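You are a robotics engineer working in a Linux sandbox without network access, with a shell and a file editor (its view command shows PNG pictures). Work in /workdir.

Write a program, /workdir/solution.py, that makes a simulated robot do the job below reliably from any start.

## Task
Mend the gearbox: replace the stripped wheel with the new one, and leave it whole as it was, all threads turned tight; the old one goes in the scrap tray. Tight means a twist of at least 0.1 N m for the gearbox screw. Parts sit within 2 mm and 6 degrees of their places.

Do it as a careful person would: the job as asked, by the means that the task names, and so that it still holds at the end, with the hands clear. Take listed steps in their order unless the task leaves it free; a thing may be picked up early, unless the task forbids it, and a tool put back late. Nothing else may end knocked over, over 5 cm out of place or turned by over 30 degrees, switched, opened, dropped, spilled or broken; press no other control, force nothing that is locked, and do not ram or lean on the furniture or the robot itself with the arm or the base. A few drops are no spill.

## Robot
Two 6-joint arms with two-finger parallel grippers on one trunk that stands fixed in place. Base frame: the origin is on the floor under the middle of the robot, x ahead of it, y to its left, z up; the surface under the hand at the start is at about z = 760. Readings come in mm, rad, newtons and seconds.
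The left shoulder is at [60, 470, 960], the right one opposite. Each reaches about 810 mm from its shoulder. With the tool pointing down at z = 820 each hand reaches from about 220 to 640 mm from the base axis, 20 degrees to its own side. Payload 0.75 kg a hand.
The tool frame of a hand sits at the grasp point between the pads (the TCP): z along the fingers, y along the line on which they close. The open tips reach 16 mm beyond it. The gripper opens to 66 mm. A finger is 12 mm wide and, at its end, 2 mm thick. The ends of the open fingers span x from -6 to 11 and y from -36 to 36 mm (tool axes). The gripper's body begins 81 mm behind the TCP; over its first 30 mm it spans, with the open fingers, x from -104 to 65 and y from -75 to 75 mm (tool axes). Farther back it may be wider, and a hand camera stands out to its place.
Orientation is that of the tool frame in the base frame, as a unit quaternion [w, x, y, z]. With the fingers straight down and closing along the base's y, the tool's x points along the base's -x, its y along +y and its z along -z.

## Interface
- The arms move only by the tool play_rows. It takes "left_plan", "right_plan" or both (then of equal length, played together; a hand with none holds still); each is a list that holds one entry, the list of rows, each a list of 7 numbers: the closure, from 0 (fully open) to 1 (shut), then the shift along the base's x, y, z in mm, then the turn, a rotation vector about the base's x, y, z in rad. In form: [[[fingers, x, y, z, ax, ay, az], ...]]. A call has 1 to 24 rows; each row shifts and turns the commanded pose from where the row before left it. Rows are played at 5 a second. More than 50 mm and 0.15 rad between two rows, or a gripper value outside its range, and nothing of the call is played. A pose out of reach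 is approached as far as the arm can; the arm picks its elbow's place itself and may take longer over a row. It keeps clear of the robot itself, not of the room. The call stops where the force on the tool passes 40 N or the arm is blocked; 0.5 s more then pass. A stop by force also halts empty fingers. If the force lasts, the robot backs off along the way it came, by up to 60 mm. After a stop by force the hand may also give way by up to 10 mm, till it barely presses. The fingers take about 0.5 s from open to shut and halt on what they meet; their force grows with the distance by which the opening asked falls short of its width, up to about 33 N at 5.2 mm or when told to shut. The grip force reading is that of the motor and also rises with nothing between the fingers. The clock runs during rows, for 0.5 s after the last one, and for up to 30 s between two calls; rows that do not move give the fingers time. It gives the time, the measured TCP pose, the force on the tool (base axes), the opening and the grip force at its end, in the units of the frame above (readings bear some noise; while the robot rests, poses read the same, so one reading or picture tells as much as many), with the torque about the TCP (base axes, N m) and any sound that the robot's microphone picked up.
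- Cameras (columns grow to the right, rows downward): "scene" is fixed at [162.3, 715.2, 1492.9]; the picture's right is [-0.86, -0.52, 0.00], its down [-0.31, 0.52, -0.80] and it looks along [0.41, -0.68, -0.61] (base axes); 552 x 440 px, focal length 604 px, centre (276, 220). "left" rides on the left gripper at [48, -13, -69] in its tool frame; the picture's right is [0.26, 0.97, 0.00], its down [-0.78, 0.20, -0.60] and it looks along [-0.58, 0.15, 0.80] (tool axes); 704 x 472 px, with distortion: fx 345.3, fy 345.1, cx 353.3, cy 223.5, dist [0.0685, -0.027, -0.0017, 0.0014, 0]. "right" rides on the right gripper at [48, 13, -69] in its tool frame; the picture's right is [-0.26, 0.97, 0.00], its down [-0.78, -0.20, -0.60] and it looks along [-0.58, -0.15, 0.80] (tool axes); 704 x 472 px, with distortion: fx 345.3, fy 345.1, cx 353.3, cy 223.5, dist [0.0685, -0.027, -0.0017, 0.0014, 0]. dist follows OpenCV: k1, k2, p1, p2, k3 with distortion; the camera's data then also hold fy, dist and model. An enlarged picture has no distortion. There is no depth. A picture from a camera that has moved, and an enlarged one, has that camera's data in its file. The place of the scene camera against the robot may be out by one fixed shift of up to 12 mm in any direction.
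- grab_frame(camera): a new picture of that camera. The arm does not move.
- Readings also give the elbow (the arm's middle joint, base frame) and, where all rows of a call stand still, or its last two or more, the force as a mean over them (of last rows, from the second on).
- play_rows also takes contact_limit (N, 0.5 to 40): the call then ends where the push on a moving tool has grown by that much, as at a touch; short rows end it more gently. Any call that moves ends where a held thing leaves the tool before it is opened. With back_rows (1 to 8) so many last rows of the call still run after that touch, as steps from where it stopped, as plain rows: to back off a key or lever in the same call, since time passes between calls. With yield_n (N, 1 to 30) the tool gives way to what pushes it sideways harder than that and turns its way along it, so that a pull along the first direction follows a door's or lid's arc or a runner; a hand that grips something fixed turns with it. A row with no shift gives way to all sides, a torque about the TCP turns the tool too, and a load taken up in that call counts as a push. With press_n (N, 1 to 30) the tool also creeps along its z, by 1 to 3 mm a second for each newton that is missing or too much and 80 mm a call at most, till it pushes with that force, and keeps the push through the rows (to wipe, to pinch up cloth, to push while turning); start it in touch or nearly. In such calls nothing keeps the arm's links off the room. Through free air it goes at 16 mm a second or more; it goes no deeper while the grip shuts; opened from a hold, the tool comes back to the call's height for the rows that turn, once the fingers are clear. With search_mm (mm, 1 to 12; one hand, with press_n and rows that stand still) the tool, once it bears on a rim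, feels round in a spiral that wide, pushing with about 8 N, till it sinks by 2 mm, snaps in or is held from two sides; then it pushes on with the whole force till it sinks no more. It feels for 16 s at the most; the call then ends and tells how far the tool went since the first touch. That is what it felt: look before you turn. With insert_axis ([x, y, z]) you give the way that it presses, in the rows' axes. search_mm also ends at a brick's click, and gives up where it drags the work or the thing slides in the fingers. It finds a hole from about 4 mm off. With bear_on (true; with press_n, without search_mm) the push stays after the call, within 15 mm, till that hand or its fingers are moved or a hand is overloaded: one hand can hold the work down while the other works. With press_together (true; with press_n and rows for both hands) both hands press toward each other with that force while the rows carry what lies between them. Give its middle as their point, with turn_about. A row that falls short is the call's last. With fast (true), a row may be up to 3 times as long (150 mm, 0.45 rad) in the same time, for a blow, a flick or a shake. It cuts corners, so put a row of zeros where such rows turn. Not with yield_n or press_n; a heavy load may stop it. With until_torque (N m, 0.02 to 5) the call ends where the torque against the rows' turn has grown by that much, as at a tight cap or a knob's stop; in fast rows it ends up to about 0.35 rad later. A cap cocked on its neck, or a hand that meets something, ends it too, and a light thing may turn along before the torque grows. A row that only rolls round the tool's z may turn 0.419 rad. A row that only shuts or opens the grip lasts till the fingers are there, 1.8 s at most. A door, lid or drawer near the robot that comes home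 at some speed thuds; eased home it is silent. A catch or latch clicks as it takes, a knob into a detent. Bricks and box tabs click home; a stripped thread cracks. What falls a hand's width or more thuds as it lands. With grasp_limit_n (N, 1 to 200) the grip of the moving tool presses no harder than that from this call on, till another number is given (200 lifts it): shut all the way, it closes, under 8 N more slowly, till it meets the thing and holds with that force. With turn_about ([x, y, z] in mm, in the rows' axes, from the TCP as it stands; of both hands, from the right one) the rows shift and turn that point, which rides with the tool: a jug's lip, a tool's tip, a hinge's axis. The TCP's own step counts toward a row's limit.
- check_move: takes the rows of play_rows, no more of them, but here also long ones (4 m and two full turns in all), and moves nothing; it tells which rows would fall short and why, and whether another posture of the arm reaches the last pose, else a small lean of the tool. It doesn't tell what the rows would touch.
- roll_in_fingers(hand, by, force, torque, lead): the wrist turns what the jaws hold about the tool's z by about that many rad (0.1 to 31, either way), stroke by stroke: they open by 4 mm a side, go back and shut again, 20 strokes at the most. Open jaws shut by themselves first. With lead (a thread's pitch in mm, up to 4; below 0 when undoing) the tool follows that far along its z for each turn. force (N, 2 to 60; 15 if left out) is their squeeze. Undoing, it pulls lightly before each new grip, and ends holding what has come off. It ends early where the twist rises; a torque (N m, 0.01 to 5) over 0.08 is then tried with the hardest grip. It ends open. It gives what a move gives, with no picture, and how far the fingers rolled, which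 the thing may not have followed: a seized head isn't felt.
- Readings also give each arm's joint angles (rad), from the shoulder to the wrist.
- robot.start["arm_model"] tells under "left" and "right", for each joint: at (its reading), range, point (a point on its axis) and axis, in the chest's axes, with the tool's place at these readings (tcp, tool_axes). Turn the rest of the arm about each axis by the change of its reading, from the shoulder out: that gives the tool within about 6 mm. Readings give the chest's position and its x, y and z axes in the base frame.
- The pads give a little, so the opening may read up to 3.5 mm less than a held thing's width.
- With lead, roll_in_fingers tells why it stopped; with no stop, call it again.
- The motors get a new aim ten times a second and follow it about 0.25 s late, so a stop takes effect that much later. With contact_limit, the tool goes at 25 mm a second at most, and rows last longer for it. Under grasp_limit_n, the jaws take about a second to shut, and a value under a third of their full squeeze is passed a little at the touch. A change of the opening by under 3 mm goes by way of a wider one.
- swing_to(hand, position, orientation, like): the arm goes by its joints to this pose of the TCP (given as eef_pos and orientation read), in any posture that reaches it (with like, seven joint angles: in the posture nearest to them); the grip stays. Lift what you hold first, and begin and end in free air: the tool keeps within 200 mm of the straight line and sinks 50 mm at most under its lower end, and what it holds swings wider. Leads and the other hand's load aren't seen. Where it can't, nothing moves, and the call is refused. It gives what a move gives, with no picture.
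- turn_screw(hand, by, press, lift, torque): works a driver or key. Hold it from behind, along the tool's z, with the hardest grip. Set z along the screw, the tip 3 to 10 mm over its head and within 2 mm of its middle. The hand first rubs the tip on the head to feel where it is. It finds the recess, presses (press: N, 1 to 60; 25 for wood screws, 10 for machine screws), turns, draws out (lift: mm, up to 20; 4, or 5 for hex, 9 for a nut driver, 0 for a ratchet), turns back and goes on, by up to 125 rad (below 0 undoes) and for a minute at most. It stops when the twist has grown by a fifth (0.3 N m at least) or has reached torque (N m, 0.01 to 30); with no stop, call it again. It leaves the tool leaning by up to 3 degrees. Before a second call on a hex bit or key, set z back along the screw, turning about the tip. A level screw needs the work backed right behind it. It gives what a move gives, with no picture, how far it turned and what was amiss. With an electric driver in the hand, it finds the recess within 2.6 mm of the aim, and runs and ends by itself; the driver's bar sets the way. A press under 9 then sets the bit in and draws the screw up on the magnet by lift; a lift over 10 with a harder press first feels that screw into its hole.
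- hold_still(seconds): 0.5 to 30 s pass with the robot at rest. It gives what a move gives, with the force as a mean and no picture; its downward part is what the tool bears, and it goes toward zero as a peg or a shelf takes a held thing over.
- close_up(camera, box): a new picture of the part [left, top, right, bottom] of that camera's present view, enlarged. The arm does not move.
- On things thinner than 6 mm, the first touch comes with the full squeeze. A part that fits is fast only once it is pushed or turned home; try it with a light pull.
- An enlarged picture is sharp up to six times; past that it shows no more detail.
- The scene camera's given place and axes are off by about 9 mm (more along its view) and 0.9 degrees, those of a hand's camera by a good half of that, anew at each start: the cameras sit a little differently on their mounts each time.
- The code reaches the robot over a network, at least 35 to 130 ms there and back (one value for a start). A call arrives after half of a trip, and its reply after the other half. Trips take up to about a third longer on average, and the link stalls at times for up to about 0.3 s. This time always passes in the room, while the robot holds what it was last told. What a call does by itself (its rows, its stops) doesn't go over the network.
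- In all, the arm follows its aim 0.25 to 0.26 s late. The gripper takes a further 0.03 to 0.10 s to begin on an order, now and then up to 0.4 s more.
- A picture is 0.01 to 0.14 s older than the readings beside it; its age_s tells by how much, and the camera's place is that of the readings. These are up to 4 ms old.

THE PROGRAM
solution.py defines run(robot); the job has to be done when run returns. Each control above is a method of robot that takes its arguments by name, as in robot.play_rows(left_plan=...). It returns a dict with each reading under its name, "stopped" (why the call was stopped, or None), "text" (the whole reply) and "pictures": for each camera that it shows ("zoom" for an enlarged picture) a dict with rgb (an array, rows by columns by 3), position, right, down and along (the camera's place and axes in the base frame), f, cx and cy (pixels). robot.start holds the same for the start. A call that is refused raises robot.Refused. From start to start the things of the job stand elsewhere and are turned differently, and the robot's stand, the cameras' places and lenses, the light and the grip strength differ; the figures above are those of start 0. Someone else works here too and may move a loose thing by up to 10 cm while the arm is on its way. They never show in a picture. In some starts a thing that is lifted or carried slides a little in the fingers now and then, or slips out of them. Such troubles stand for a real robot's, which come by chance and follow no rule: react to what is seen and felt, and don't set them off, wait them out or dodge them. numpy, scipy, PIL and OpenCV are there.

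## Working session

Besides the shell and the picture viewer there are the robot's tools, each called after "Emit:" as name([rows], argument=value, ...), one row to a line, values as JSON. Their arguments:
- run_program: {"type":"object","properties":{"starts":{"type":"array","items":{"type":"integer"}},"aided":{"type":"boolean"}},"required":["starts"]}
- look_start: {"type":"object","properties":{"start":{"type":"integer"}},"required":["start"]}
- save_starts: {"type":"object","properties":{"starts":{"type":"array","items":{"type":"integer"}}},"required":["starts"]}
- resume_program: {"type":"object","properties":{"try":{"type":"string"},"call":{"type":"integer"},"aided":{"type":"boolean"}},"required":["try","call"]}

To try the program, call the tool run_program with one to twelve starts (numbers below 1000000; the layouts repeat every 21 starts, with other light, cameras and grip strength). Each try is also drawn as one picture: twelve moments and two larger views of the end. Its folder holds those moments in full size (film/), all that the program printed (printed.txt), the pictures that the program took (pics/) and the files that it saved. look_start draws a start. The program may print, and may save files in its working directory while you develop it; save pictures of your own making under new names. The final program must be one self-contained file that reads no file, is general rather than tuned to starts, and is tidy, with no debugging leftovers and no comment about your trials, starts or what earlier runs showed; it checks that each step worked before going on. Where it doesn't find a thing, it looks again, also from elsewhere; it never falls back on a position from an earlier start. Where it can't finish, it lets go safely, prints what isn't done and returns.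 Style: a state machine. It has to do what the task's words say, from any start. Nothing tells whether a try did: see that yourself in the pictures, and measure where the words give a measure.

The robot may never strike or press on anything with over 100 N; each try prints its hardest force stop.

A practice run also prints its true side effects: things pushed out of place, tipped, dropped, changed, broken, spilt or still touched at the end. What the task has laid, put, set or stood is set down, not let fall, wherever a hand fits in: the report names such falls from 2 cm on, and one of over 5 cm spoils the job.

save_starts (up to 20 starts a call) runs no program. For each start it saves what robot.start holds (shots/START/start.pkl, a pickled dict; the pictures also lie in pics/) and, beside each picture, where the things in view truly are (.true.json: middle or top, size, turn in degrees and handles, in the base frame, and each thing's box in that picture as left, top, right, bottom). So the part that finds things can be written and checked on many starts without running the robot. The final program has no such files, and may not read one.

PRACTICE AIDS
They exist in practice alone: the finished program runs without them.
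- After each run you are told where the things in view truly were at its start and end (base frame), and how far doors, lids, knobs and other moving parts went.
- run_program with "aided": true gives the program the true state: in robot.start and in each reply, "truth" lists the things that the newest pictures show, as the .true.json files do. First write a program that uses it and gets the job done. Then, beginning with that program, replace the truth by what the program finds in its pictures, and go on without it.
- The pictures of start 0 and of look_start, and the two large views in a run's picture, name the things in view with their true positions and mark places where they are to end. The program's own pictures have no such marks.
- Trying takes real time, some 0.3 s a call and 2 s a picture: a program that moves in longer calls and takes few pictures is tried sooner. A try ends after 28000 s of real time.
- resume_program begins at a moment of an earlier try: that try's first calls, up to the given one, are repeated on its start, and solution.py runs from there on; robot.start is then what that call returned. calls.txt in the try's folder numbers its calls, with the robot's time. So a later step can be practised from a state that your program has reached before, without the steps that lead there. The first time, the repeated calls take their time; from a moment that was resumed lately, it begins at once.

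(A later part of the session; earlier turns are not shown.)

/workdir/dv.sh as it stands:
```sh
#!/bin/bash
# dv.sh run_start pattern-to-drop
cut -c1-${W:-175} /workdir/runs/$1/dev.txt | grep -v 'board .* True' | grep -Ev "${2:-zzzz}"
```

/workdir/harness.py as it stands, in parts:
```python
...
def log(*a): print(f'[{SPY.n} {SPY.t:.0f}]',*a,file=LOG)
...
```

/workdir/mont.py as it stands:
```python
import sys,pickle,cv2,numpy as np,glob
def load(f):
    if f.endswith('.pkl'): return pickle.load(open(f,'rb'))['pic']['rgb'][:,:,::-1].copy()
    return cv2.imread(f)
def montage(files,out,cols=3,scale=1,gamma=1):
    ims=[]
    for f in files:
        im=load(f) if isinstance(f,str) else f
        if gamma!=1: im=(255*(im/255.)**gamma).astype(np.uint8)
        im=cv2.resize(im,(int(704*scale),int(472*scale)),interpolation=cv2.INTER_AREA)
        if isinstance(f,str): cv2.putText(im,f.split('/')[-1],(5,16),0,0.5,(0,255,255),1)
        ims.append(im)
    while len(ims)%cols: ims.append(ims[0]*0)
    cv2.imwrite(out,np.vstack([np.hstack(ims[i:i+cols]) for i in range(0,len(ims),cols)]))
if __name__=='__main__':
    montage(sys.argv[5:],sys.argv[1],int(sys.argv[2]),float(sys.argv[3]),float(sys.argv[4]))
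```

```bash
cd /workdir; ./dv.sh 036_start26 'land x1|head|stroke' | sed -n 1,200p | cut -c1-160 | awk '/WHEEL_ON/{p=1} p'
```

```text
[253 511] ===== WHEEL_ON
[259 522]   housing (0.7,0.5,-0.0 y54.8 t0.0) n138 s0.79 dev1.4
[259 522]   seated new wheel False (0.7,0.4,15.4 y54.8 t0.4) n24 s0.20 dev0.6 grey T(113,314,-14 y-16 t15)
[263 528]    board left False n11 s0.50 dev1.0 innov (-0.6,-0.1,-0.5) resid (-0.6,-0.1,-0.5)
[263 528]   spot new wheel 25 (113.7,309.7,-2.2 y-0.8 t15.0) n76 s0.99 dev0.6 grey T(113,314,-14 y-16 t15) 0.3s
[263 528]   pick new wheel (113.7,309.7,-2.2 y89.1 t15.0) lean 19.8
[266 534]    down x1 miss (-0.2,-1.5,-1.0) shift (0.0,0.0,0.0) F [1.0, 0.5, 3.8] bend 1.54
[268 537]   picked gap 22.5 F [1.4, 0.2, -6.1]
[271 540]   hold new wheel gap 22.5 (-4.7,1.3,71.6 y54.3 t0.6) n82 s0.93 dev0.6 step (0.8,0.1,1.2,-0.4,0.3,0.2) T(-4,1,72 y-51 t1)
[273 545]    down x2 miss (-0.3,0.1,0.5) shift (0.1,-1.0,1.0) F [1.3, -0.8, 2.5] bend 1.02
[279 551]   lowered -1.6 (1.4,0.2,13.5 y54.8 t0.3) F [1.3, -1.7, 8.8] gap 22.6
[285 557]   housing (1.4,0.4,-0.0 y54.6 t0.0) n142 s0.82 dev0.9
[285 557]   seated new wheel True (1.4,0.2,14.3 y54.7 t0.4) n97 s0.81 dev0.5 grey T(1,0,14 y-50 t0)
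[285 557] ===== RING_ON
[288 561]   housing (0.8,0.4,-0.0 y54.7 t0.0) n147 s0.83 dev1.4
[288 561]   seated thrust ring False (0.7,0.2,44.0 y54.7 t0.6) n35 s0.41 dev0.9 grey T(56,97,0 y-91 t0)
[292 565]   spot thrust ring 25 (56.0,97.1,0.5 y55.1 t0.7) n76 s0.90 dev0.6 brass T(56,97,0 y-91 t0) 0.1s
[292 565]   pick thrust ring (56.0,97.1,0.5 y65.1 t0.7) lean 10.6
[295 571]    down x1 miss (0.8,0.8,0.1) shift (0.0,0.0,0.0) F [0.5, 0.7, 6.0] bend 1.27
[297 574]   picked gap 28.3 F [1.2, -0.6, -5.4]
[300 577]   hold thrust ring gap 28.3 (-3.8,-0.9,75.7 y54.7 t1.3) n56 s0.85 dev0.7 step (0.5,-0.1,-0.3,0.7,0.8,-0.3) T(-3,-2,75 y-103 t1)
[303 584]    down x3 miss (-0.1,0.8,-0.2) shift (1.8,-1.0,1.8) F [1.4, -0.3, 3.0] bend 1.05
[306 587]   lowered 2.5 (1.1,-0.1,46.3 y54.6 t0.1) F [0.4, -0.4, 7.4] gap 28.2
[308 588]   hold thrust ring gap 28.1 (-1.0,2.0,67.9 y54.6 t6.0) n20 s0.43 dev1.1 step (0.3,0.4,0.8,0.1,5.2,-0.0) T(-1,1,63 y-108 t19)
[314 602]    down x6 miss (-0.4,-0.8,-1.1) shift (3.0,-1.3,3.2) F [0.9, -0.3, 2.9] bend 1.05
[317 605]   lowered 4.8 (5.8,-3.8,50.0 y54.4 t1.1) F [2.1, -2.5, 6.8] gap 28.1
[319 606]   hold thrust ring gap 28.1 (2.2,-0.6,69.8 y54.4 t0.6) n30 s0.44 dev0.7 step (1.0,0.0,-1.1,-0.5,0.8,0.2) T(3,-2,63 y-108 t18)
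[321 611]    down x2 miss (0.1,-0.3,1.3) shift (1.8,-0.6,0.6) F [1.0, -0.4, 2.2] bend 1.08
[324 614]   lowered 5.9 (0.9,-0.9,48.5 y54.4 t0.5) F [-8.5, 6.9, 12.9] gap 28.1
[326 615]   hold thrust ring gap 28.1 (-2.9,2.4,69.6 y54.6 t6.8) n17 s0.37 dev1.4 step (0.9,-0.5,-0.7,0.2,6.5,-0.2) T(-1,1,63 y-109 t19)
[329 622]    down x3 miss (-0.4,0.1,0.8) shift (1.9,-1.2,1.9) F [1.0, -0.4, 2.2] bend 1.05
[332 625]   lowered 5.1 (1.6,-1.3,49.0 y54.6 t0.2) F [-8.6, 9.3, 10.6] gap 28.1
[333 626] fit the thrust ring: the thrust ring does not go down to its place
[337 630]   hold thrust ring gap 28.1 (51.8,103.9,70.2 y54.5 t11.5) n21 s0.48 dev2.0 step (1.4,-0.2,-0.3,-0.2,10.7,0.1) T(54,102,63 y-109 t20)
[339 634]    down x2 miss (-0.4,-0.5,-0.1) shift (0.3,-0.5,1.2) F [0.8, 0.3, 2.6] bend 1.29
[341 636]   lowered 1.8 (55.3,99.9,3.0 y54.3 t0.3) F [-1.7, 2.5, 8.7] gap 28.1
[344 640] ===== RING_ON
[348 644]   housing (0.0,0.8,-0.0 y55.3 t0.0) n145 s0.82 dev1.4
[348 644]   seated thrust ring False (0.0,0.6,42.7 y55.3 t1.0) n34 s0.40 dev0.8 grey T(55,101,0 y-108 t0)
[352 649]   spot thrust ring 25 (54.1,101.6,1.3 y54.6 t0.5) n76 s0.90 dev2.0 brass T(55,101,0 y-108 t0) 0.1s
[352 649]   pick thrust ring (54.1,101.6,1.3 y64.6 t0.5) lean 9.5
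[355 655]    down x1 miss (-0.0,-2.0,0.8) shift (0.0,0.0,0.0) F [-6.4, 5.4, 5.7] bend 1.28
[357 658]   picked gap 28.7 F [0.3, -0.7, -5.3]
[360 660]   hold thrust ring gap 28.7 (0.3,1.0,74.0 y55.1 t0.6) n54 s0.81 dev0.4 step (-0.8,-0.1,0.6,0.2,-0.8,-0.0) T(2,0,74 y-118 t1)
[362 665]    down x2 miss (0.6,-0.4,0.4) shift (-0.8,-0.8,1.5) F [0.2, -0.3, 1.9] bend 1.04
[365 668]   lowered -0.7 (-0.4,0.8,42.7 y55.1 t0.1) F [-1.8, 1.4, 6.1] gap 28.7
[371 674]   housing (-0.2,0.9,-0.0 y55.2 t0.0) n143 s0.81 dev1.2
[371 674]   seated thrust ring True (-0.4,0.8,42.8 y55.2 t0.3) n61 s0.71 dev0.6 brass T(0,0,42 y-118 t0)
[371 674] ===== COVER_ON
[374 678]   housing (-0.1,0.9,-0.0 y55.2 t0.0) n145 s0.84 dev1.4
[374 678]   seated cover False (-0.3,1.1,31.4 y54.4 t0.6) n81 s0.62 dev1.2 grey T(-33,128,0 y-125 t0)
[377 682]   spot cover 25 (-0.5,1.3,31.4 y54.6 t1.1) n81 s0.69 dev0.5 grey T(-33,128,0 y-125 t0) 2.2s
[377 682]   pick cover (-0.5,1.3,31.4 y54.6 t1.1) lean 9.1
[380 689]    down x1 miss (0.3,-0.9,0.9) shift (0.0,0.0,0.0) F [1.1, -0.8, 3.0] bend 1.04
[381 690] fit the cover: the fingers missed the cover
[382 692] ===== COVER_ON
[386 695]   seated cover False (-0.2,1.0,31.4 y54.6 t0.5) n87 s0.66 dev1.0 grey T(-33,128,0 y-125 t0)
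[389 699]   spot cover 25 (-0.4,0.9,31.1 y145.8 t0.7) n75 s0.62 dev0.4 grey T(-33,128,0 y-125 t0) 2.0s
[389 699]   pick cover (-0.4,0.9,31.1 y-34.2 t0.7) lean 28.0
[393 710]    down x2 miss (0.1,-1.9,0.1) shift (-1.3,-0.7,-0.4) F [0.4, -0.2, 3.7] bend 0.67
[394 711] fit the cover: the fingers missed the cover
[395 712] ===== COVER_ON
[399 717]   seated cover False (-1.3,1.0,30.6 y55.5 t0.5) n74 s0.54 dev2.6 grey T(-33,128,0 y-125 t0)
[402 720]   spot cover 25 (-2.1,1.3,31.2 y146.9 t1.1) n66 s0.61 dev1.0 grey T(-33,128,0 y-125 t0) 2.3s
[402 720]   pick cover (-2.1,1.3,31.2 y-33.1 t1.1) lean 23.2
[408 736]    down x4 miss (0.5,0.3,-1.1) shift (0.9,-2.9,4.5) F [0.7, -0.4, 2.6] bend 0.68
[409 737] fit the cover: the fingers missed the cover
[410 739] ===== COVER_ON
[410 739] END t 739 cpu 72
```

```bash
cd /workdir; ./dv.sh 036_start35 'land x1|head|stroke' | sed -n 1,200p | cut -c1-160 | awk '/COVER_OFF/{p=1} p'
```

```text
[184 414] ===== COVER_OFF
[188 419]   spot cover 25 (0.1,1.2,34.1 y54.7 t0.6) n96 s0.72 dev0.5 grey T(0,1,34 y-125 t0) 2.2s
[188 419]   pick cover (0.1,1.2,34.1 y54.7 t0.6) lean 9.8
[191 426]    down x1 miss (-1.4,-0.5,0.1) shift (0.0,0.0,0.0) F [1.5, -0.1, 2.9] bend 1.26
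[193 428]   picked gap 26.8 F [-0.4, 0.2, -5.8]
[196 431]   hold cover gap 26.8 (-32.4,130.5,76.4 y54.9 t0.3) n94 s0.76 dev0.3 step (-0.4,-0.0,-0.1,-0.1,0.3,0.3) T(-33,130,76 y-125 t0)
[197 433]    down x1 miss (-2.3,-1.2,-0.7) shift (0.0,0.0,0.0) F [1.1, 0.0, 3.4] bend 1.86
[199 435]   lowered -0.3 (-32.4,130.4,-0.3 y54.8 t0.5) F [0.1, 0.7, 9.2] gap 26.8
[205 442]   spot cover 25 (-32.6,130.6,0.0 y54.7 t0.6) n108 s0.82 dev0.7 grey T(-32,130,0 y-125 t0) 1.6s
[205 442] ===== RING_OFF
[209 448]   spot thrust ring 25 (0.2,1.1,42.8 y55.1 t0.4) n70 s0.82 dev1.1 brass T(0,1,42 y-90 t0) 0.1s
[209 448]   pick thrust ring (0.2,1.1,42.8 y55.1 t0.4) lean 10.4
[213 456]    down x2 miss (-1.0,-0.3,0.3) shift (0.1,-1.0,1.4) F [1.2, -1.1, 2.8] bend 1.29
[215 458]   picked gap 29.3 F [0.5, -1.1, -5.7]
[218 460]   hold thrust ring gap 29.3 (53.2,103.9,71.5 y55.0 t1.2) n60 s0.90 dev0.4 step (0.9,-0.1,-0.2,-0.0,0.6,0.0) T(54,103,71 y-91 t1)
[220 465]    down x2 miss (0.9,0.1,1.0) shift (0.1,-0.8,1.2) F [1.4, -0.8, 3.6] bend 1.41
[222 467]   lowered 0.7 (54.7,99.4,1.9 y54.8 t0.2) F [-8.4, 5.8, 10.2] gap 29.3
[228 474]   spot thrust ring 25 (54.8,98.7,0.9 y55.0 t0.2) n75 s0.88 dev1.0 brass T(55,98,0 y-91 t0) 0.1s
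[228 474] ===== SCRAP_WHEEL
[234 484]    board right False n22 s1.00 dev0.4 innov (0.3,0.2,0.1) resid (0.3,0.2,0.1)
[234 484]   spot scrap tray 25 (97.3,-270.4,1.0 y-0.2 t0.5) n92 s0.94 dev0.7 red T(95,-270,0 y-90 t0) 0.4s
[238 490]   spot stripped wheel 25 (0.4,1.4,14.5 y55.3 t0.2) n74 s0.62 dev0.9 tan T(0,1,14 y-90 t0) 0.7s
[238 490]   pick stripped wheel (0.4,1.4,14.5 y-34.7 t0.2) lean 30.0
[242 496]    down x1 miss (0.2,1.4,0.3) shift (0.0,0.0,0.0) F [1.3, 0.3, 3.3] bend 0.69
[244 499]   picked gap 22.7 F [2.0, 2.0, -5.1]
[247 503]   hold stripped wheel gap 22.7 (102.0,-275.4,74.5 y-0.6 t0.4) n58 s0.75 dev0.3 step (0.1,-0.1,0.7,0.0,-0.6,-0.0) T(102,-276,75 y-56 t0)
[248 505]    down x1 miss (-0.6,1.2,-0.7) shift (0.0,0.0,0.0) F [0.6, -0.1, 2.2] bend 1.20
[250 507]   lowered 2.7 (99.3,-270.7,3.6 y-0.1 t0.5) F [-4.8, -2.8, 6.8] gap 22.7
[256 514]    board right False n20 s1.00 dev0.6 innov (0.4,0.5,0.2) resid (0.4,0.5,0.2)
[256 514]   spot stripped wheel 25 (97.1,-270.2,3.2 y-0.3 t0.5) n117 s0.97 dev0.5 tan T(97,-271,4 y-56 t0) 0.1s
[256 514] ===== WHEEL_ON
[262 524]   housing (-0.9,0.6,-0.0 y55.6 t0.0) n149 s0.81 dev1.6
[262 524]   seated new wheel False (-1.0,0.5,16.5 y55.6 t1.0) n31 s0.26 dev1.0 grey T(144,78,0 y65 t0)
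[266 529]    board left False n25 s0.68 dev0.3 innov (0.1,-0.1,-0.1) resid (0.1,-0.1,-0.1)
[266 529]   spot new wheel 25 (144.4,77.5,-0.6 y-1.6 t0.4) n116 s0.97 dev0.4 grey T(144,78,0 y65 t0) 0.1s
[266 529]   pick new wheel (144.4,77.5,-0.6 y68.4 t0.4) lean 12.7
[269 533]    down x1 miss (1.5,0.7,0.4) shift (0.0,0.0,0.0) F [0.9, 1.4, 4.1] bend 0.83
[271 536]   picked gap 22.6 F [0.8, -0.1, -5.4]
[274 539]   hold new wheel gap 22.4 (-5.2,-2.3,69.2 y55.2 t0.3) n79 s0.89 dev0.7 step (0.0,0.1,2.0,0.1,-0.3,-0.0) T(-6,-2,69 y48 t0)
[276 544]    down x2 miss (-0.2,-0.6,0.5) shift (1.6,-0.7,0.5) F [1.4, -0.9, 2.8] bend 1.31
[282 550]   lowered -0.7 (-0.3,0.2,13.9 y55.5 t0.3) F [0.2, -0.1, 7.9] gap 22.4
[288 556]   housing (-0.9,0.4,0.0 y55.6 t0.0) n143 s0.79 dev0.5
[288 556]   seated new wheel True (-0.7,0.4,14.1 y55.6 t0.1) n89 s0.74 dev0.4 grey T(-1,0,14 y48 t0)
[288 556] ===== RING_ON
[291 559]   housing (-0.9,0.5,-0.0 y55.6 t0.0) n144 s0.80 dev1.3
[291 559]   seated thrust ring False (-0.9,0.2,43.3 y55.6 t0.6) n32 s0.37 dev0.9 grey T(55,98,0 y-91 t0)
[295 564]   spot thrust ring 25 (55.1,98.6,0.5 y55.2 t0.4) n77 s0.90 dev0.5 brass T(55,98,0 y-91 t0) 0.1s
[295 564]   pick thrust ring (55.1,98.6,0.5 y65.2 t0.4) lean 10.0
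[300 573]    down x3 miss (1.0,0.5,-0.5) shift (-0.1,1.2,-2.4) F [1.1, -0.2, 3.8] bend 1.42
[302 577]   picked gap 28.1 F [-0.3, 0.2, -4.9]
[305 579]   hold thrust ring gap 28.0 (-4.8,-1.2,77.1 y55.3 t1.0) n50 s0.82 dev0.8 step (0.3,-0.2,-0.7,-0.8,-0.3,0.3) T(-4,-2,76 y-102 t1)
[307 583]    down x2 miss (0.0,-0.2,-0.3) shift (0.3,0.5,-1.1) F [2.1, -0.2, 3.3] bend 1.27
[309 585]   lowered 9.0 (-0.5,0.1,49.9 y55.6 t0.4) F [0.8, -0.6, 9.2] gap 28.1
[311 586]   hold thrust ring gap 28.0 (-2.5,1.6,70.6 y55.5 t6.5) n38 s0.88 dev1.1 step (-0.2,0.0,-0.7,0.1,6.2,-0.1) T(-2,1,67 y-103 t7)
[312 589]    down x1 miss (0.5,0.2,-1.3) shift (0.0,0.0,0.0) F [2.0, -0.2, 2.3] bend 1.41
[314 591]   lowered 8.9 (-0.5,0.3,50.9 y55.6 t0.2) F [-6.8, 6.4, 10.5] gap 28.0
[316 592]   hold thrust ring gap 28.0 (-1.1,0.4,72.5 y55.6 t2.3) n51 s0.86 dev0.4 step (-0.1,0.0,0.1,0.2,1.8,-0.2) T(0,0,71 y-103 t2)
[320 601]    down x4 miss (-0.5,0.1,-0.1) shift (1.1,1.6,-2.5) F [2.5, -1.0, 1.7] bend 1.45
[322 603]   lowered 10.5 (-0.4,0.1,49.9 y55.6 t0.5) F [0.5, -1.7, 8.9] gap 28.1
[324 604]   hold thrust ring gap 28.0 (-1.6,0.8,72.3 y55.4 t6.7) n35 s0.83 dev1.2 step (-0.2,0.0,-0.8,-0.0,6.5,-0.0) T(-1,0,69 y-104 t7)
[326 608]    down x2 miss (0.3,0.5,0.1) shift (0.1,0.7,-1.3) F [1.9, -1.1, 4.2] bend 1.58
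[328 610]   lowered 9.6 (-0.6,-0.2,50.3 y55.6 t0.1) F [-4.3, 3.8, 11.4] gap 28.1
[329 612] fit the thrust ring: the thrust ring does not go down to its place
[333 615]   hold thrust ring gap 28.0 (53.4,100.6,74.4 y55.6 t6.3) n39 s0.95 dev1.1 step (-0.1,-0.0,-0.3,-0.1,6.2,0.2) T(54,99,71 y-103 t7)
[335 619]    down x2 miss (0.3,0.4,-0.2) shift (0.2,0.8,-1.8) F [-1.3, 1.5, 3.4] bend 1.77
[336 620]   lowered 6.5 (54.7,98.8,4.7 y55.7 t0.5) F [-3.0, 2.0, 7.2] gap 28.0
[337 622] setting down: the thrust ring does not go down to its place
[346 632]   lowered 4.5 (56.1,97.3,4.5 y56.0 t0.8) F [-8.1, 3.9, 10.0] gap 28.0
[349 635] ===== RING_ON
[353 640]   housing (-0.7,0.4,-0.0 y55.6 t0.0) n147 s0.81 dev0.6
[353 640]   seated thrust ring False (-0.8,0.1,43.3 y55.6 t0.3) n32 s0.37 dev0.7 grey T(57,96,0 y-103 t0)
[357 644]   spot thrust ring 25 (57.1,96.3,-0.1 y56.1 t1.0) n77 s0.92 dev0.9 brass T(57,96,0 y-103 t0) 0.6s
[357 644]   pick thrust ring (57.1,96.3,-0.1 y66.1 t1.0) lean 10.5
[360 650]    down x1 miss (0.5,-1.2,-1.0) shift (0.0,0.0,0.0) F [1.5, -0.8, 3.4] bend 1.41
[362 653]   picked gap 28.6 F [1.0, -0.8, -6.1]
[365 656]   hold thrust ring gap 28.6 (-5.2,-1.1,73.5 y55.8 t1.3) n56 s0.85 dev0.9 step (0.2,-0.1,-0.8,0.9,-0.1,-0.4) T(-4,-1,72 y-113 t1)
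[367 660]    down x2 miss (0.7,0.1,0.0) shift (1.4,-0.7,0.9) F [2.1, -0.9, 2.9] bend 1.27
[370 663]   lowered 4.0 (0.2,-0.3,46.9 y55.9 t0.3) F [-2.6, 1.9, 11.6] gap 28.0
[372 664]   hold thrust ring gap 27.9 (-2.9,1.7,67.4 y55.9 t3.3) n18 s0.32 dev0.9 step (1.1,-0.3,1.3,-0.2,2.8,0.1) T(-2,2,62 y-107 t24)
[374 669]    down x2 miss (-0.2,0.0,0.4) shift (1.0,-1.1,0.5) F [2.1, -0.4, 3.3] bend 1.26
[377 672]   lowered 4.2 (0.3,-0.5,46.7 y55.5 t0.3) F [-12.4, 11.5, 9.6] gap 27.9
[379 674]   hold thrust ring gap 27.9 (-2.1,1.9,69.9 y55.6 t4.4) n15 s0.30 dev0.7 step (-0.0,0.2,-0.4,-0.1,4.0,0.0) T(-2,2,62 y-107 t24)
[384 685]    down x5 miss (0.5,0.2,0.4) shift (1.6,-1.1,1.5) F [0.8, -1.1, 3.4] bend 1.28
[387 688]   lowered 3.1 (-0.2,-0.6,46.6 y55.8 t0.4) F [-9.8, 9.0, 8.6] gap 27.9
[389 689]   hold thrust ring gap 27.9 (-1.8,0.7,69.9 y55.8 t1.3) n25 s0.38 dev0.5 step (-0.7,-0.2,-0.2,0.1,1.1,0.0) T(-2,2,63 y-107 t24)
[395 702]    down x6 miss (-0.4,1.1,0.0) shift () F [1.6, -0.9, 3.2] bend 1.26
[395 702] fit the thrust ring: the left hand does not get down to its place
[399 706]   hold thrust ring gap 27.9 (51.1,166.1,70.2 y56.3 t7.4) n10 s0.23 dev1.2 step (-0.3,0.1,0.7,-0.1,6.8,0.1) T(51,166,63 y-107 t24)
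[400 708]    down x1 miss (0.9,-0.7,0.5) shift (0.0,0.0,0.0) F [1.9, 0.2, 3.6] bend 1.59
[402 710]   lowered 1.6 (54.6,166.3,1.6 y56.6 t0.1) F [-3.5, 2.2, 8.5] gap 28.3
[405 714] ===== RING_ON
[409 718]   housing (-0.7,0.4,0.0 y55.5 t0.0) n145 s0.80 dev0.6
[409 718]   seated thrust ring False (-0.8,0.1,42.3 y55.5 t1.3) n35 s0.41 dev1.0 grey T(54,167,0 y-104 t0)
[413 724]   spot thrust ring 25 (53.0,167.3,0.8 y56.8 t0.2) n78 s0.91 dev0.9 brass T(54,167,0 y-104 t0) 0.1s
[413 724]   pick thrust ring (53.0,167.3,0.8 y71.8 t0.2) lean 10.1
[417 731]    down x2 miss (-0.2,0.4,-0.4) shift (-0.7,-1.4,-0.8) F [0.9, -0.5, 3.9] bend 1.60
[419 735]   picked gap 28.6 F [-0.8, 0.2, -5.2]
[422 738]   hold thrust ring gap 28.6 (-3.7,-1.2,74.5 y55.6 t0.1) n57 s0.86 dev0.2 step (-0.1,-0.1,-0.0,-0.1,-0.1,0.0) T(-3,-2,74 y-120 t0)
[424 742]    down x2 miss (-0.0,-0.2,-1.3) shift (-0.5,-0.5,0.1) F [1.8, -0.8, 2.8] bend 1.26
[427 745]   lowered 0.6 (-0.7,0.6,42.7 y55.7 t0.3) F [1.7, -1.4, 10.1] gap 28.6
[433 752]   housing (-0.7,0.5,-0.0 y55.5 t0.0) n145 s0.80 dev0.9
[433 752]   seated thrust ring True (-0.9,0.6,42.8 y55.5 t0.3) n59 s0.69 dev0.6 brass T(0,0,42 y-120 t0)
[433 752] ===== COVER_ON
[436 754]   housing (-0.7,0.5,-0.0 y55.6 t0.0) n151 s0.83 dev1.1
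[436 754]   seated cover False (-1.1,0.7,31.5 y54.9 t0.8) n84 s0.63 dev1.3 grey T(-32,130,0 y-125 t0)
[439 758]   spot cover 25 (-1.2,0.8,31.6 y54.9 t1.0) n90 s0.69 dev0.3 grey T(-32,130,0 y-125 t0) 1.9s
[439 758]   pick cover (-1.2,0.8,31.6 y54.9 t1.0) lean 9.1
[443 767]    down x2 miss (0.5,0.6,-0.6) shift (-0.7,-1.7,-0.2) F [0.8, -0.6, 3.1] bend 1.25
[444 768] fit the cover: the fingers missed the cover
[445 770] ===== COVER_ON
[449 773]   seated cover False (-1.0,0.7,31.6 y54.9 t0.9) n84 s0.65 dev1.2 grey T(-32,130,0 y-125 t0)
[452 777]   spot cover 25 (-1.2,0.5,31.7 y54.9 t1.2) n79 s0.68 dev0.3 grey T(-32,130,0 y-125 t0) 2.0s
[452 777]   pick cover (-1.2,0.5,31.7 y54.9 t1.2) lean 9.0
[456 786]    down x2 miss (-0.3,-0.6,0.2) shift (-1.8,-0.7,-0.3) F [1.5, -0.3, 2.7] bend 1.25
[457 787] fit the cover: the fingers missed the cover
[458 789] ===== COVER_ON
[458 789] END t 789 cpu 70
```

```bash
cd /workdir; cat dev_full.py; cat > an3.py <<'E'
import pickle,sys,numpy as np
np.set_printoptions(precision=2,suppress=True,linewidth=200)
run,h,a,b=sys.argv[1],sys.argv[2],int(sys.argv[3]),int(sys.argv[4])
for n,name,k,r in pickle.load(open(f'runs/{run}/log.pkl','rb')):
    if a<=n<=b and h+'_eef_pos' in r:
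        rows=k.get(h+'_plan',[[]])[0]
        s=np.sum(rows,axis=0)[1:4] if rows else ''
        print(n,name,len(rows),s,'pos',r[h+'_eef_pos'],'F',r[h+'_wrist_force'],'gap',r[h+'_finger_gap'],'j',r[h+'_joint angles'],r.get('stopped') or '')
E
python3 an3.py 036_start2 right 68 125
```

```text
import sys; sys.path.insert(0,'/workdir')
import harness
@harness.guarded
def run(robot):
    harness.begin(robot).run()
68 play_rows 17 [ 1.78  0.22 10.05] pos [480.1, -5.9, 835.9] F [5.4, 7.8, 6.7] gap 9.7 j [0.836, 1.075, 0.0, 0.553, -0.003, 1.34, -2.806] 
69 play_rows 24 [-0.6  -0.97 23.45] pos [480.3, -9.9, 842.0] F [11.1, 12.7, -1.7] gap 23.6 j [0.834, 1.07, 0.0, 0.543, -0.01, 1.37, 2.99] 
70 swing_to 0  pos [479.8, -10.3, 841.2] F [8.0, 9.1, 0.2] gap 23.6 j [0.834, 1.072, 0.0, 0.543, -0.01, 1.372, 2.99] 
71 play_rows 10 [  0.53   1.73 -20.91] pos [481.1, -7.3, 834.2] F [-9.2, -11.3, 8.0] gap 15.0 j [0.833, 1.073, 0.0, 0.564, -0.002, 1.332, 2.986] 
72 play_rows 1 [0. 0. 0.] pos [480.5, -6.3, 834.6] F [6.8, 7.4, 12.5] gap 9.8 j [0.834, 1.072, 0.0, 0.565, 0.0, 1.328, 2.986] 
73 play_rows 18 [ 1.96  1.26 10.12] pos [480.5, -5.7, 836.7] F [5.6, 6.2, 8.1] gap 9.8 j [0.834, 1.068, 0.0, 0.565, 0.0, 1.33, -2.81] 
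74 play_rows 24 [-1.07 -1.78 23.37] pos [479.9, -9.2, 842.5] F [15.9, 17.5, -2.3] gap 23.7 j [0.834, 1.072, 0.0, 0.539, -0.009, 1.372, 2.986] 
75 swing_to 0  pos [478.6, -10.8, 840.6] F [-4.0, -3.5, -0.6] gap 23.7 j [0.834, 1.068, 0.0, 0.55, -0.009, 1.372, 2.986] 
76 play_rows 10 [  1.25   0.66 -21.32] pos [483.5, -8.9, 841.7] F [-6.6, -8.5, 14.1] gap 15.2 j [0.829, 1.061, 0.0, 0.562, -0.003, 1.339, 2.985] 
77 play_rows 2 [ 3.11  0.48 45.91] pos [482.3, -10.4, 860.9] F [-8.4, -8.5, -1.6] gap 14.9 j [0.829, 1.045, 0.0, 0.531, -0.003, 1.389, 2.985] 
78 play_rows 10 [ -3.11  -0.48 -45.91] pos [483.8, -10.2, 841.7] F [-14.5, -16.3, 13.8] gap 15.0 j [0.829, 1.061, 0.0, 0.562, -0.007, 1.342, 2.985] 
79 play_rows 2 [ 3.43 -0.8  45.79] pos [484.4, -9.6, 868.7] F [-13.1, -13.5, -1.1] gap 14.8 j [0.827, 1.052, 0.0, 0.49, -0.007, 1.415, 2.985] 
80 play_rows 9 [ -3.43   0.8  -45.79] pos [485.4, -11.8, 841.7] F [4.6, 2.9, 16.2] gap 14.9 j [0.824, 1.058, 0.0, 0.569, -0.005, 1.337, 2.983] 
81 play_rows 2 [ 5.23 -2.29 46.45] pos [485.7, -11.8, 868.6] F [-12.3, -13.6, -1.3] gap 14.6 j [0.824, 1.042, 0.0, 0.511, -0.005, 1.405, 2.983] 
82 play_rows 9 [ -5.23   2.29 -46.45] pos [484.9, -10.1, 841.7] F [4.8, 4.7, 16.3] gap 15.0 j [0.827, 1.066, 0.0, 0.552, -0.005, 1.346, 2.983] 
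83 play_rows 2 [ 4.45 -0.84 44.9 ] pos [485.2, -9.8, 868.3] F [-13.0, -14.1, -0.3] gap 14.6 j [0.826, 1.052, 0.0, 0.49, -0.005, 1.412, 2.983] 
84 play_rows 9 [ -4.45   0.84 -44.9 ] pos [485.4, -11.4, 841.6] F [-7.2, -8.6, 13.3] gap 14.7 j [0.824, 1.063, 0.0, 0.56, -0.005, 1.34, 2.983] 
85 play_rows 2 [ 5.35 -1.87 45.53] pos [486.9, -10.2, 869.1] F [-13.0, -14.1, -0.3] gap 14.6 j [0.824, 1.065, 0.0, 0.464, -0.003, 1.428, 2.983] 
86 play_rows 3 [-0.98 -1.37 28.88] pos [486.6, -10.5, 900.3] F [-8.7, -8.9, -0.8] gap 19.5 j [0.824, 1.087, 0.0, 0.316, -0.003, 1.546, 2.983] 
87 swing_to 0  pos [485.5, -11.4, 888.4] F [8.1, 10.4, -3.3] gap 19.5 j [0.824, 1.11, 0.0, 0.309, -0.002, 1.553, 2.983] 
88 play_rows 18 [ -5.49   5.78 -53.88] pos [483.0, -8.5, 853.8] F [2.2, 2.4, 2.5] gap 30.4 j [0.833, 1.072, 0.0, 0.499, -0.012, 1.398, -1.354] 
90 swing_to 0  pos [482.3, -9.6, 854.3] F [0.2, 0.3, 0.9] gap 30.4 j [0.833, 1.075, 0.0, 0.492, -0.012, 1.41, -1.354] 
91 play_rows 12 [ 2.48  0.73 -0.18] pos [484.0, -7.5, 853.5] F [5.3, 6.1, 0.9] gap 30.4 j [0.833, 1.082, 0.0, 0.483, -0.01, 1.403, 1.531] 
93 swing_to 0  pos [483.3, -8.3, 849.5] F [8.6, 10.2, 0.9] gap 30.4 j [0.833, 1.084, 0.0, 0.494, -0.01, 1.398, 1.532] 
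94 play_rows 8 [ -5.07  -0.35 -10.78] pos [479.4, -12.1, 834.8] F [1.3, 1.1, -1.6] gap 24.6 j [0.833, 1.077, 0.0, 0.552, -0.01, 1.367, 2.995] 
95 swing_to 0  pos [479.4, -12.1, 834.7] F [12.0, 12.9, 1.0] gap 24.7 j [0.833, 1.077, 0.0, 0.55, -0.01, 1.367, 2.995] 
96 play_rows 10 [  0.3    5.4  -12.82] pos [481.8, -6.0, 834.4] F [9.3, 10.1, 9.2] gap 14.2 j [0.834, 1.075, 0.0, 0.562, -0.007, 1.326, 2.993] 
97 play_rows 1 [0. 0. 0.] pos [481.2, -5.4, 834.9] F [2.6, 2.6, 7.2] gap 9.7 j [0.836, 1.072, 0.0, 0.564, -0.005, 1.325, 2.993] 
98 play_rows 19 [ 2.64 -0.69  8.79] pos [480.1, -5.4, 837.0] F [-13.6, -13.4, 0.4] gap 9.6 j [0.838, 1.065, 0.0, 0.572, -0.009, 1.323, -2.798] 
99 play_rows 23 [-2.32  0.41 24.74] pos [478.8, -7.6, 846.8] F [16.3, 18.7, -2.6] gap 23.6 j [0.838, 1.065, 0.0, 0.539, -0.009, 1.374, 2.993] 
100 swing_to 0  pos [478.0, -8.3, 849.7] F [-11.3, -12.2, -0.9] gap 23.6 j [0.838, 1.061, 0.0, 0.534, -0.009, 1.384, 2.995] 
101 play_rows 10 [  0.63   0.94 -24.87] pos [483.1, -8.9, 842.3] F [4.6, 3.9, 15.1] gap 14.5 j [0.831, 1.058, 0.0, 0.567, -0.007, 1.339, 2.995] 
102 play_rows 2 [ 4.22 -1.76 45.17] pos [481.2, -11.1, 856.2] F [5.3, 5.8, -2.9] gap 13.9 j [0.831, 1.047, 0.0, 0.541, -0.007, 1.384, 2.993] 
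103 play_rows 10 [ -4.22   1.76 -45.17] pos [481.2, -5.9, 834.5] F [9.1, 10.1, 9.2] gap 14.2 j [0.836, 1.073, 0.0, 0.564, -0.007, 1.326, 2.991] 
104 play_rows 1 [0. 0. 0.] pos [480.5, -5.2, 834.7] F [2.9, 3.1, 6.7] gap 9.6 j [0.838, 1.072, 0.0, 0.565, -0.005, 1.326, 2.991] 
105 play_rows 20 [2.52 0.17 8.62] pos [480.4, -5.0, 836.9] F [-12.7, -14.1, -1.7] gap 9.6 j [0.838, 1.066, 0.0, 0.571, -0.007, 1.323, -2.8] 
106 play_rows 23 [-1.69 -0.2  24.92] pos [478.9, -7.9, 847.1] F [15.6, 17.6, -1.8] gap 23.8 j [0.838, 1.063, 0.0, 0.539, -0.009, 1.374, 2.988] 
107 swing_to 0  pos [478.2, -9.0, 847.3] F [-7.5, -7.0, -0.9] gap 23.8 j [0.838, 1.059, 0.0, 0.545, -0.009, 1.377, 2.988] 
108 play_rows 10 [  0.24   0.85 -25.28] pos [480.0, -7.8, 834.5] F [-13.3, -16.1, 4.4] gap 14.8 j [0.834, 1.065, 0.0, 0.578, -0.005, 1.326, 2.993] 
109 play_rows 1 [0. 0. 0.] pos [479.6, -7.0, 834.7] F [7.9, 8.9, 9.6] gap 10.0 j [0.836, 1.059, 0.0, 0.588, -0.003, 1.316, 2.993] 
110 play_rows 21 [ 1.42 -0.62  8.66] pos [478.1, -7.4, 837.7] F [-10.6, -10.6, 0.3] gap 9.3 j [0.838, 1.047, 0.0, 0.606, -0.007, 1.312, -2.801] 
111 play_rows 16 [ 2.99  3.46 22.34] pos [481.5, -4.6, 845.2] F [14.9, 15.8, -2.4] gap 23.5 j [0.838, 1.121, 0.0, 0.431, -0.01, 1.429, 0.445] 
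112 swing_to 0  pos [481.5, -4.4, 846.9] F [6.2, 8.2, -0.5] gap 23.5 j [0.838, 1.119, 0.0, 0.429, -0.01, 1.431, 0.445] 
113 play_rows 10 [  1.49   1.74 -18.97] pos [487.5, -3.5, 835.6] F [12.1, 13.0, 6.3] gap 14.5 j [0.833, 1.114, 0.0, 0.482, -0.009, 1.36, 0.442] 
114 play_rows 2 [ 4.44 -0.7  26.9 ] pos [486.3, -4.9, 856.8] F [-12.5, -12.8, -0.7] gap 13.9 j [0.831, 1.105, 0.0, 0.428, -0.007, 1.426, 0.442] 
115 play_rows 9 [ -5.59   0.15 -31.72] pos [484.7, -5.0, 835.6] F [9.1, 10.2, 9.3] gap 14.8 j [0.833, 1.112, 0.0, 0.483, -0.009, 1.372, 0.443] 
116 play_rows 2 [ 3.12 -1.58 31.66] pos [483.5, -6.2, 853.4] F [-10.0, -11.0, -0.7] gap 14.2 j [0.833, 1.119, 0.0, 0.408, -0.007, 1.452, 0.443] 
117 play_rows 9 [ -2.8    2.86 -26.58] pos [485.1, -4.1, 835.4] F [11.5, 11.6, 7.0] gap 14.9 j [0.834, 1.119, 0.0, 0.471, -0.009, 1.377, 0.443] 
118 play_rows 2 [ 2.88 -2.24 24.41] pos [484.4, -5.3, 854.9] F [-11.3, -12.0, -1.1] gap 14.7 j [0.834, 1.126, 0.0, 0.391, -0.009, 1.457, 0.443] 
119 play_rows 10 [ -3.41   2.4  -24.84] pos [484.3, -3.6, 835.4] F [10.3, 10.6, 7.8] gap 14.9 j [0.834, 1.112, 0.0, 0.483, -0.003, 1.368, 0.445] 
120 play_rows 2 [ 2.95 -1.52 27.07] pos [483.6, -4.7, 857.3] F [-11.8, -12.4, 0.1] gap 14.8 j [0.833, 1.108, 0.0, 0.415, -0.003, 1.443, 0.445] 
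121 play_rows 9 [ -3.24   1.38 -27.72] pos [485.8, -8.7, 835.5] F [9.8, 11.0, 10.0] gap 15.7 j [0.829, 1.087, 0.0, 0.534, -0.012, 1.346, 0.449] 
122 play_rows 2 [ 5.32 -5.87 34.09] pos [484.5, -10.5, 850.3] F [-4.0, -4.4, -3.4] gap 14.8 j [0.829, 1.075, 0.0, 0.504, -0.012, 1.393, 0.449] 
123 play_rows 3 [-2.81 -3.49 16.53] pos [482.6, -12.4, 880.0] F [-11.9, -13.4, -0.7] gap 19.9 j [0.829, 1.061, 0.0, 0.433, -0.01, 1.482, 0.449] 
124 swing_to 0  pos [481.9, -13.1, 873.8] F [11.2, 13.8, -0.5] gap 19.9 j [0.829, 1.073, 0.0, 0.429, -0.01, 1.485, 0.449] 
125 play_rows 9 [ -3.92   9.81 -32.76] pos [480.8, -5.3, 859.7] F [1.4, 0.5, 3.2] gap 30.0 j [0.84, 1.066, 0.0, 0.496, -0.012, 1.401, -1.353] 
```

```bash
cd /workdir; ls runs/036_start2 runs/036_start2/film; python3 mont.py v/m.png 4 0.6 0.8 runs/036_start2/v00{45,48,89,92}_head.jpg runs/036_start2/v01{26,33}_head.jpg; cat runs/036_start2/printed.txt | tail -30 | cut -c1-300
```

```text
runs/036_start2:
calls.txt
dev.txt
film
film.png
first.pkl
k0033_spot.pkl
k0036_spot.pkl
k0040_spot.pkl
k0045_head.pkl
k0048_head.pkl
k0089_head.pkl
k0092_head.pkl
k0126_head.pkl
k0133_head.pkl
log.pkl
pics
printed.txt
solution.py
states.pkl
v0000_board.jpg
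v0001_board.jpg
v0005_board.jpg
v0008_board.jpg
v0011_board.jpg
v0014_board.jpg
v0020_board.jpg
v0023_board.jpg
v0026_board.jpg
v0029_board.jpg
v0033_board.jpg
v0033_spot.jpg
v0036_board.jpg
v0036_spot.jpg
v0040_board.jpg
v0040_spot.jpg
v0045_head.jpg
v0048_head.jpg
v0089_head.jpg
v0092_head.jpg
v0126_head.jpg
v0133_head.jpg

runs/036_start2/film:
00_0s.png
01_25s.png
02_45s.png
03_65s.png
04_87s.png
05_103s.png
06_123s.png
07_151s.png
08_180s.png
09_213s.png
10_256s.png
11_284s.png
0@0 1@40 [85] undo the screws: the fingers do not get down round a screw's head
1@86 [122] undo the screws: the fingers do not get down round a screw's head
1@123 [129] undo the screws: a screw's head is not to be seen
1@130 [136] undo the screws: a screw's head is not to be seen
1@137 [137] END t 284 cpu 36
```

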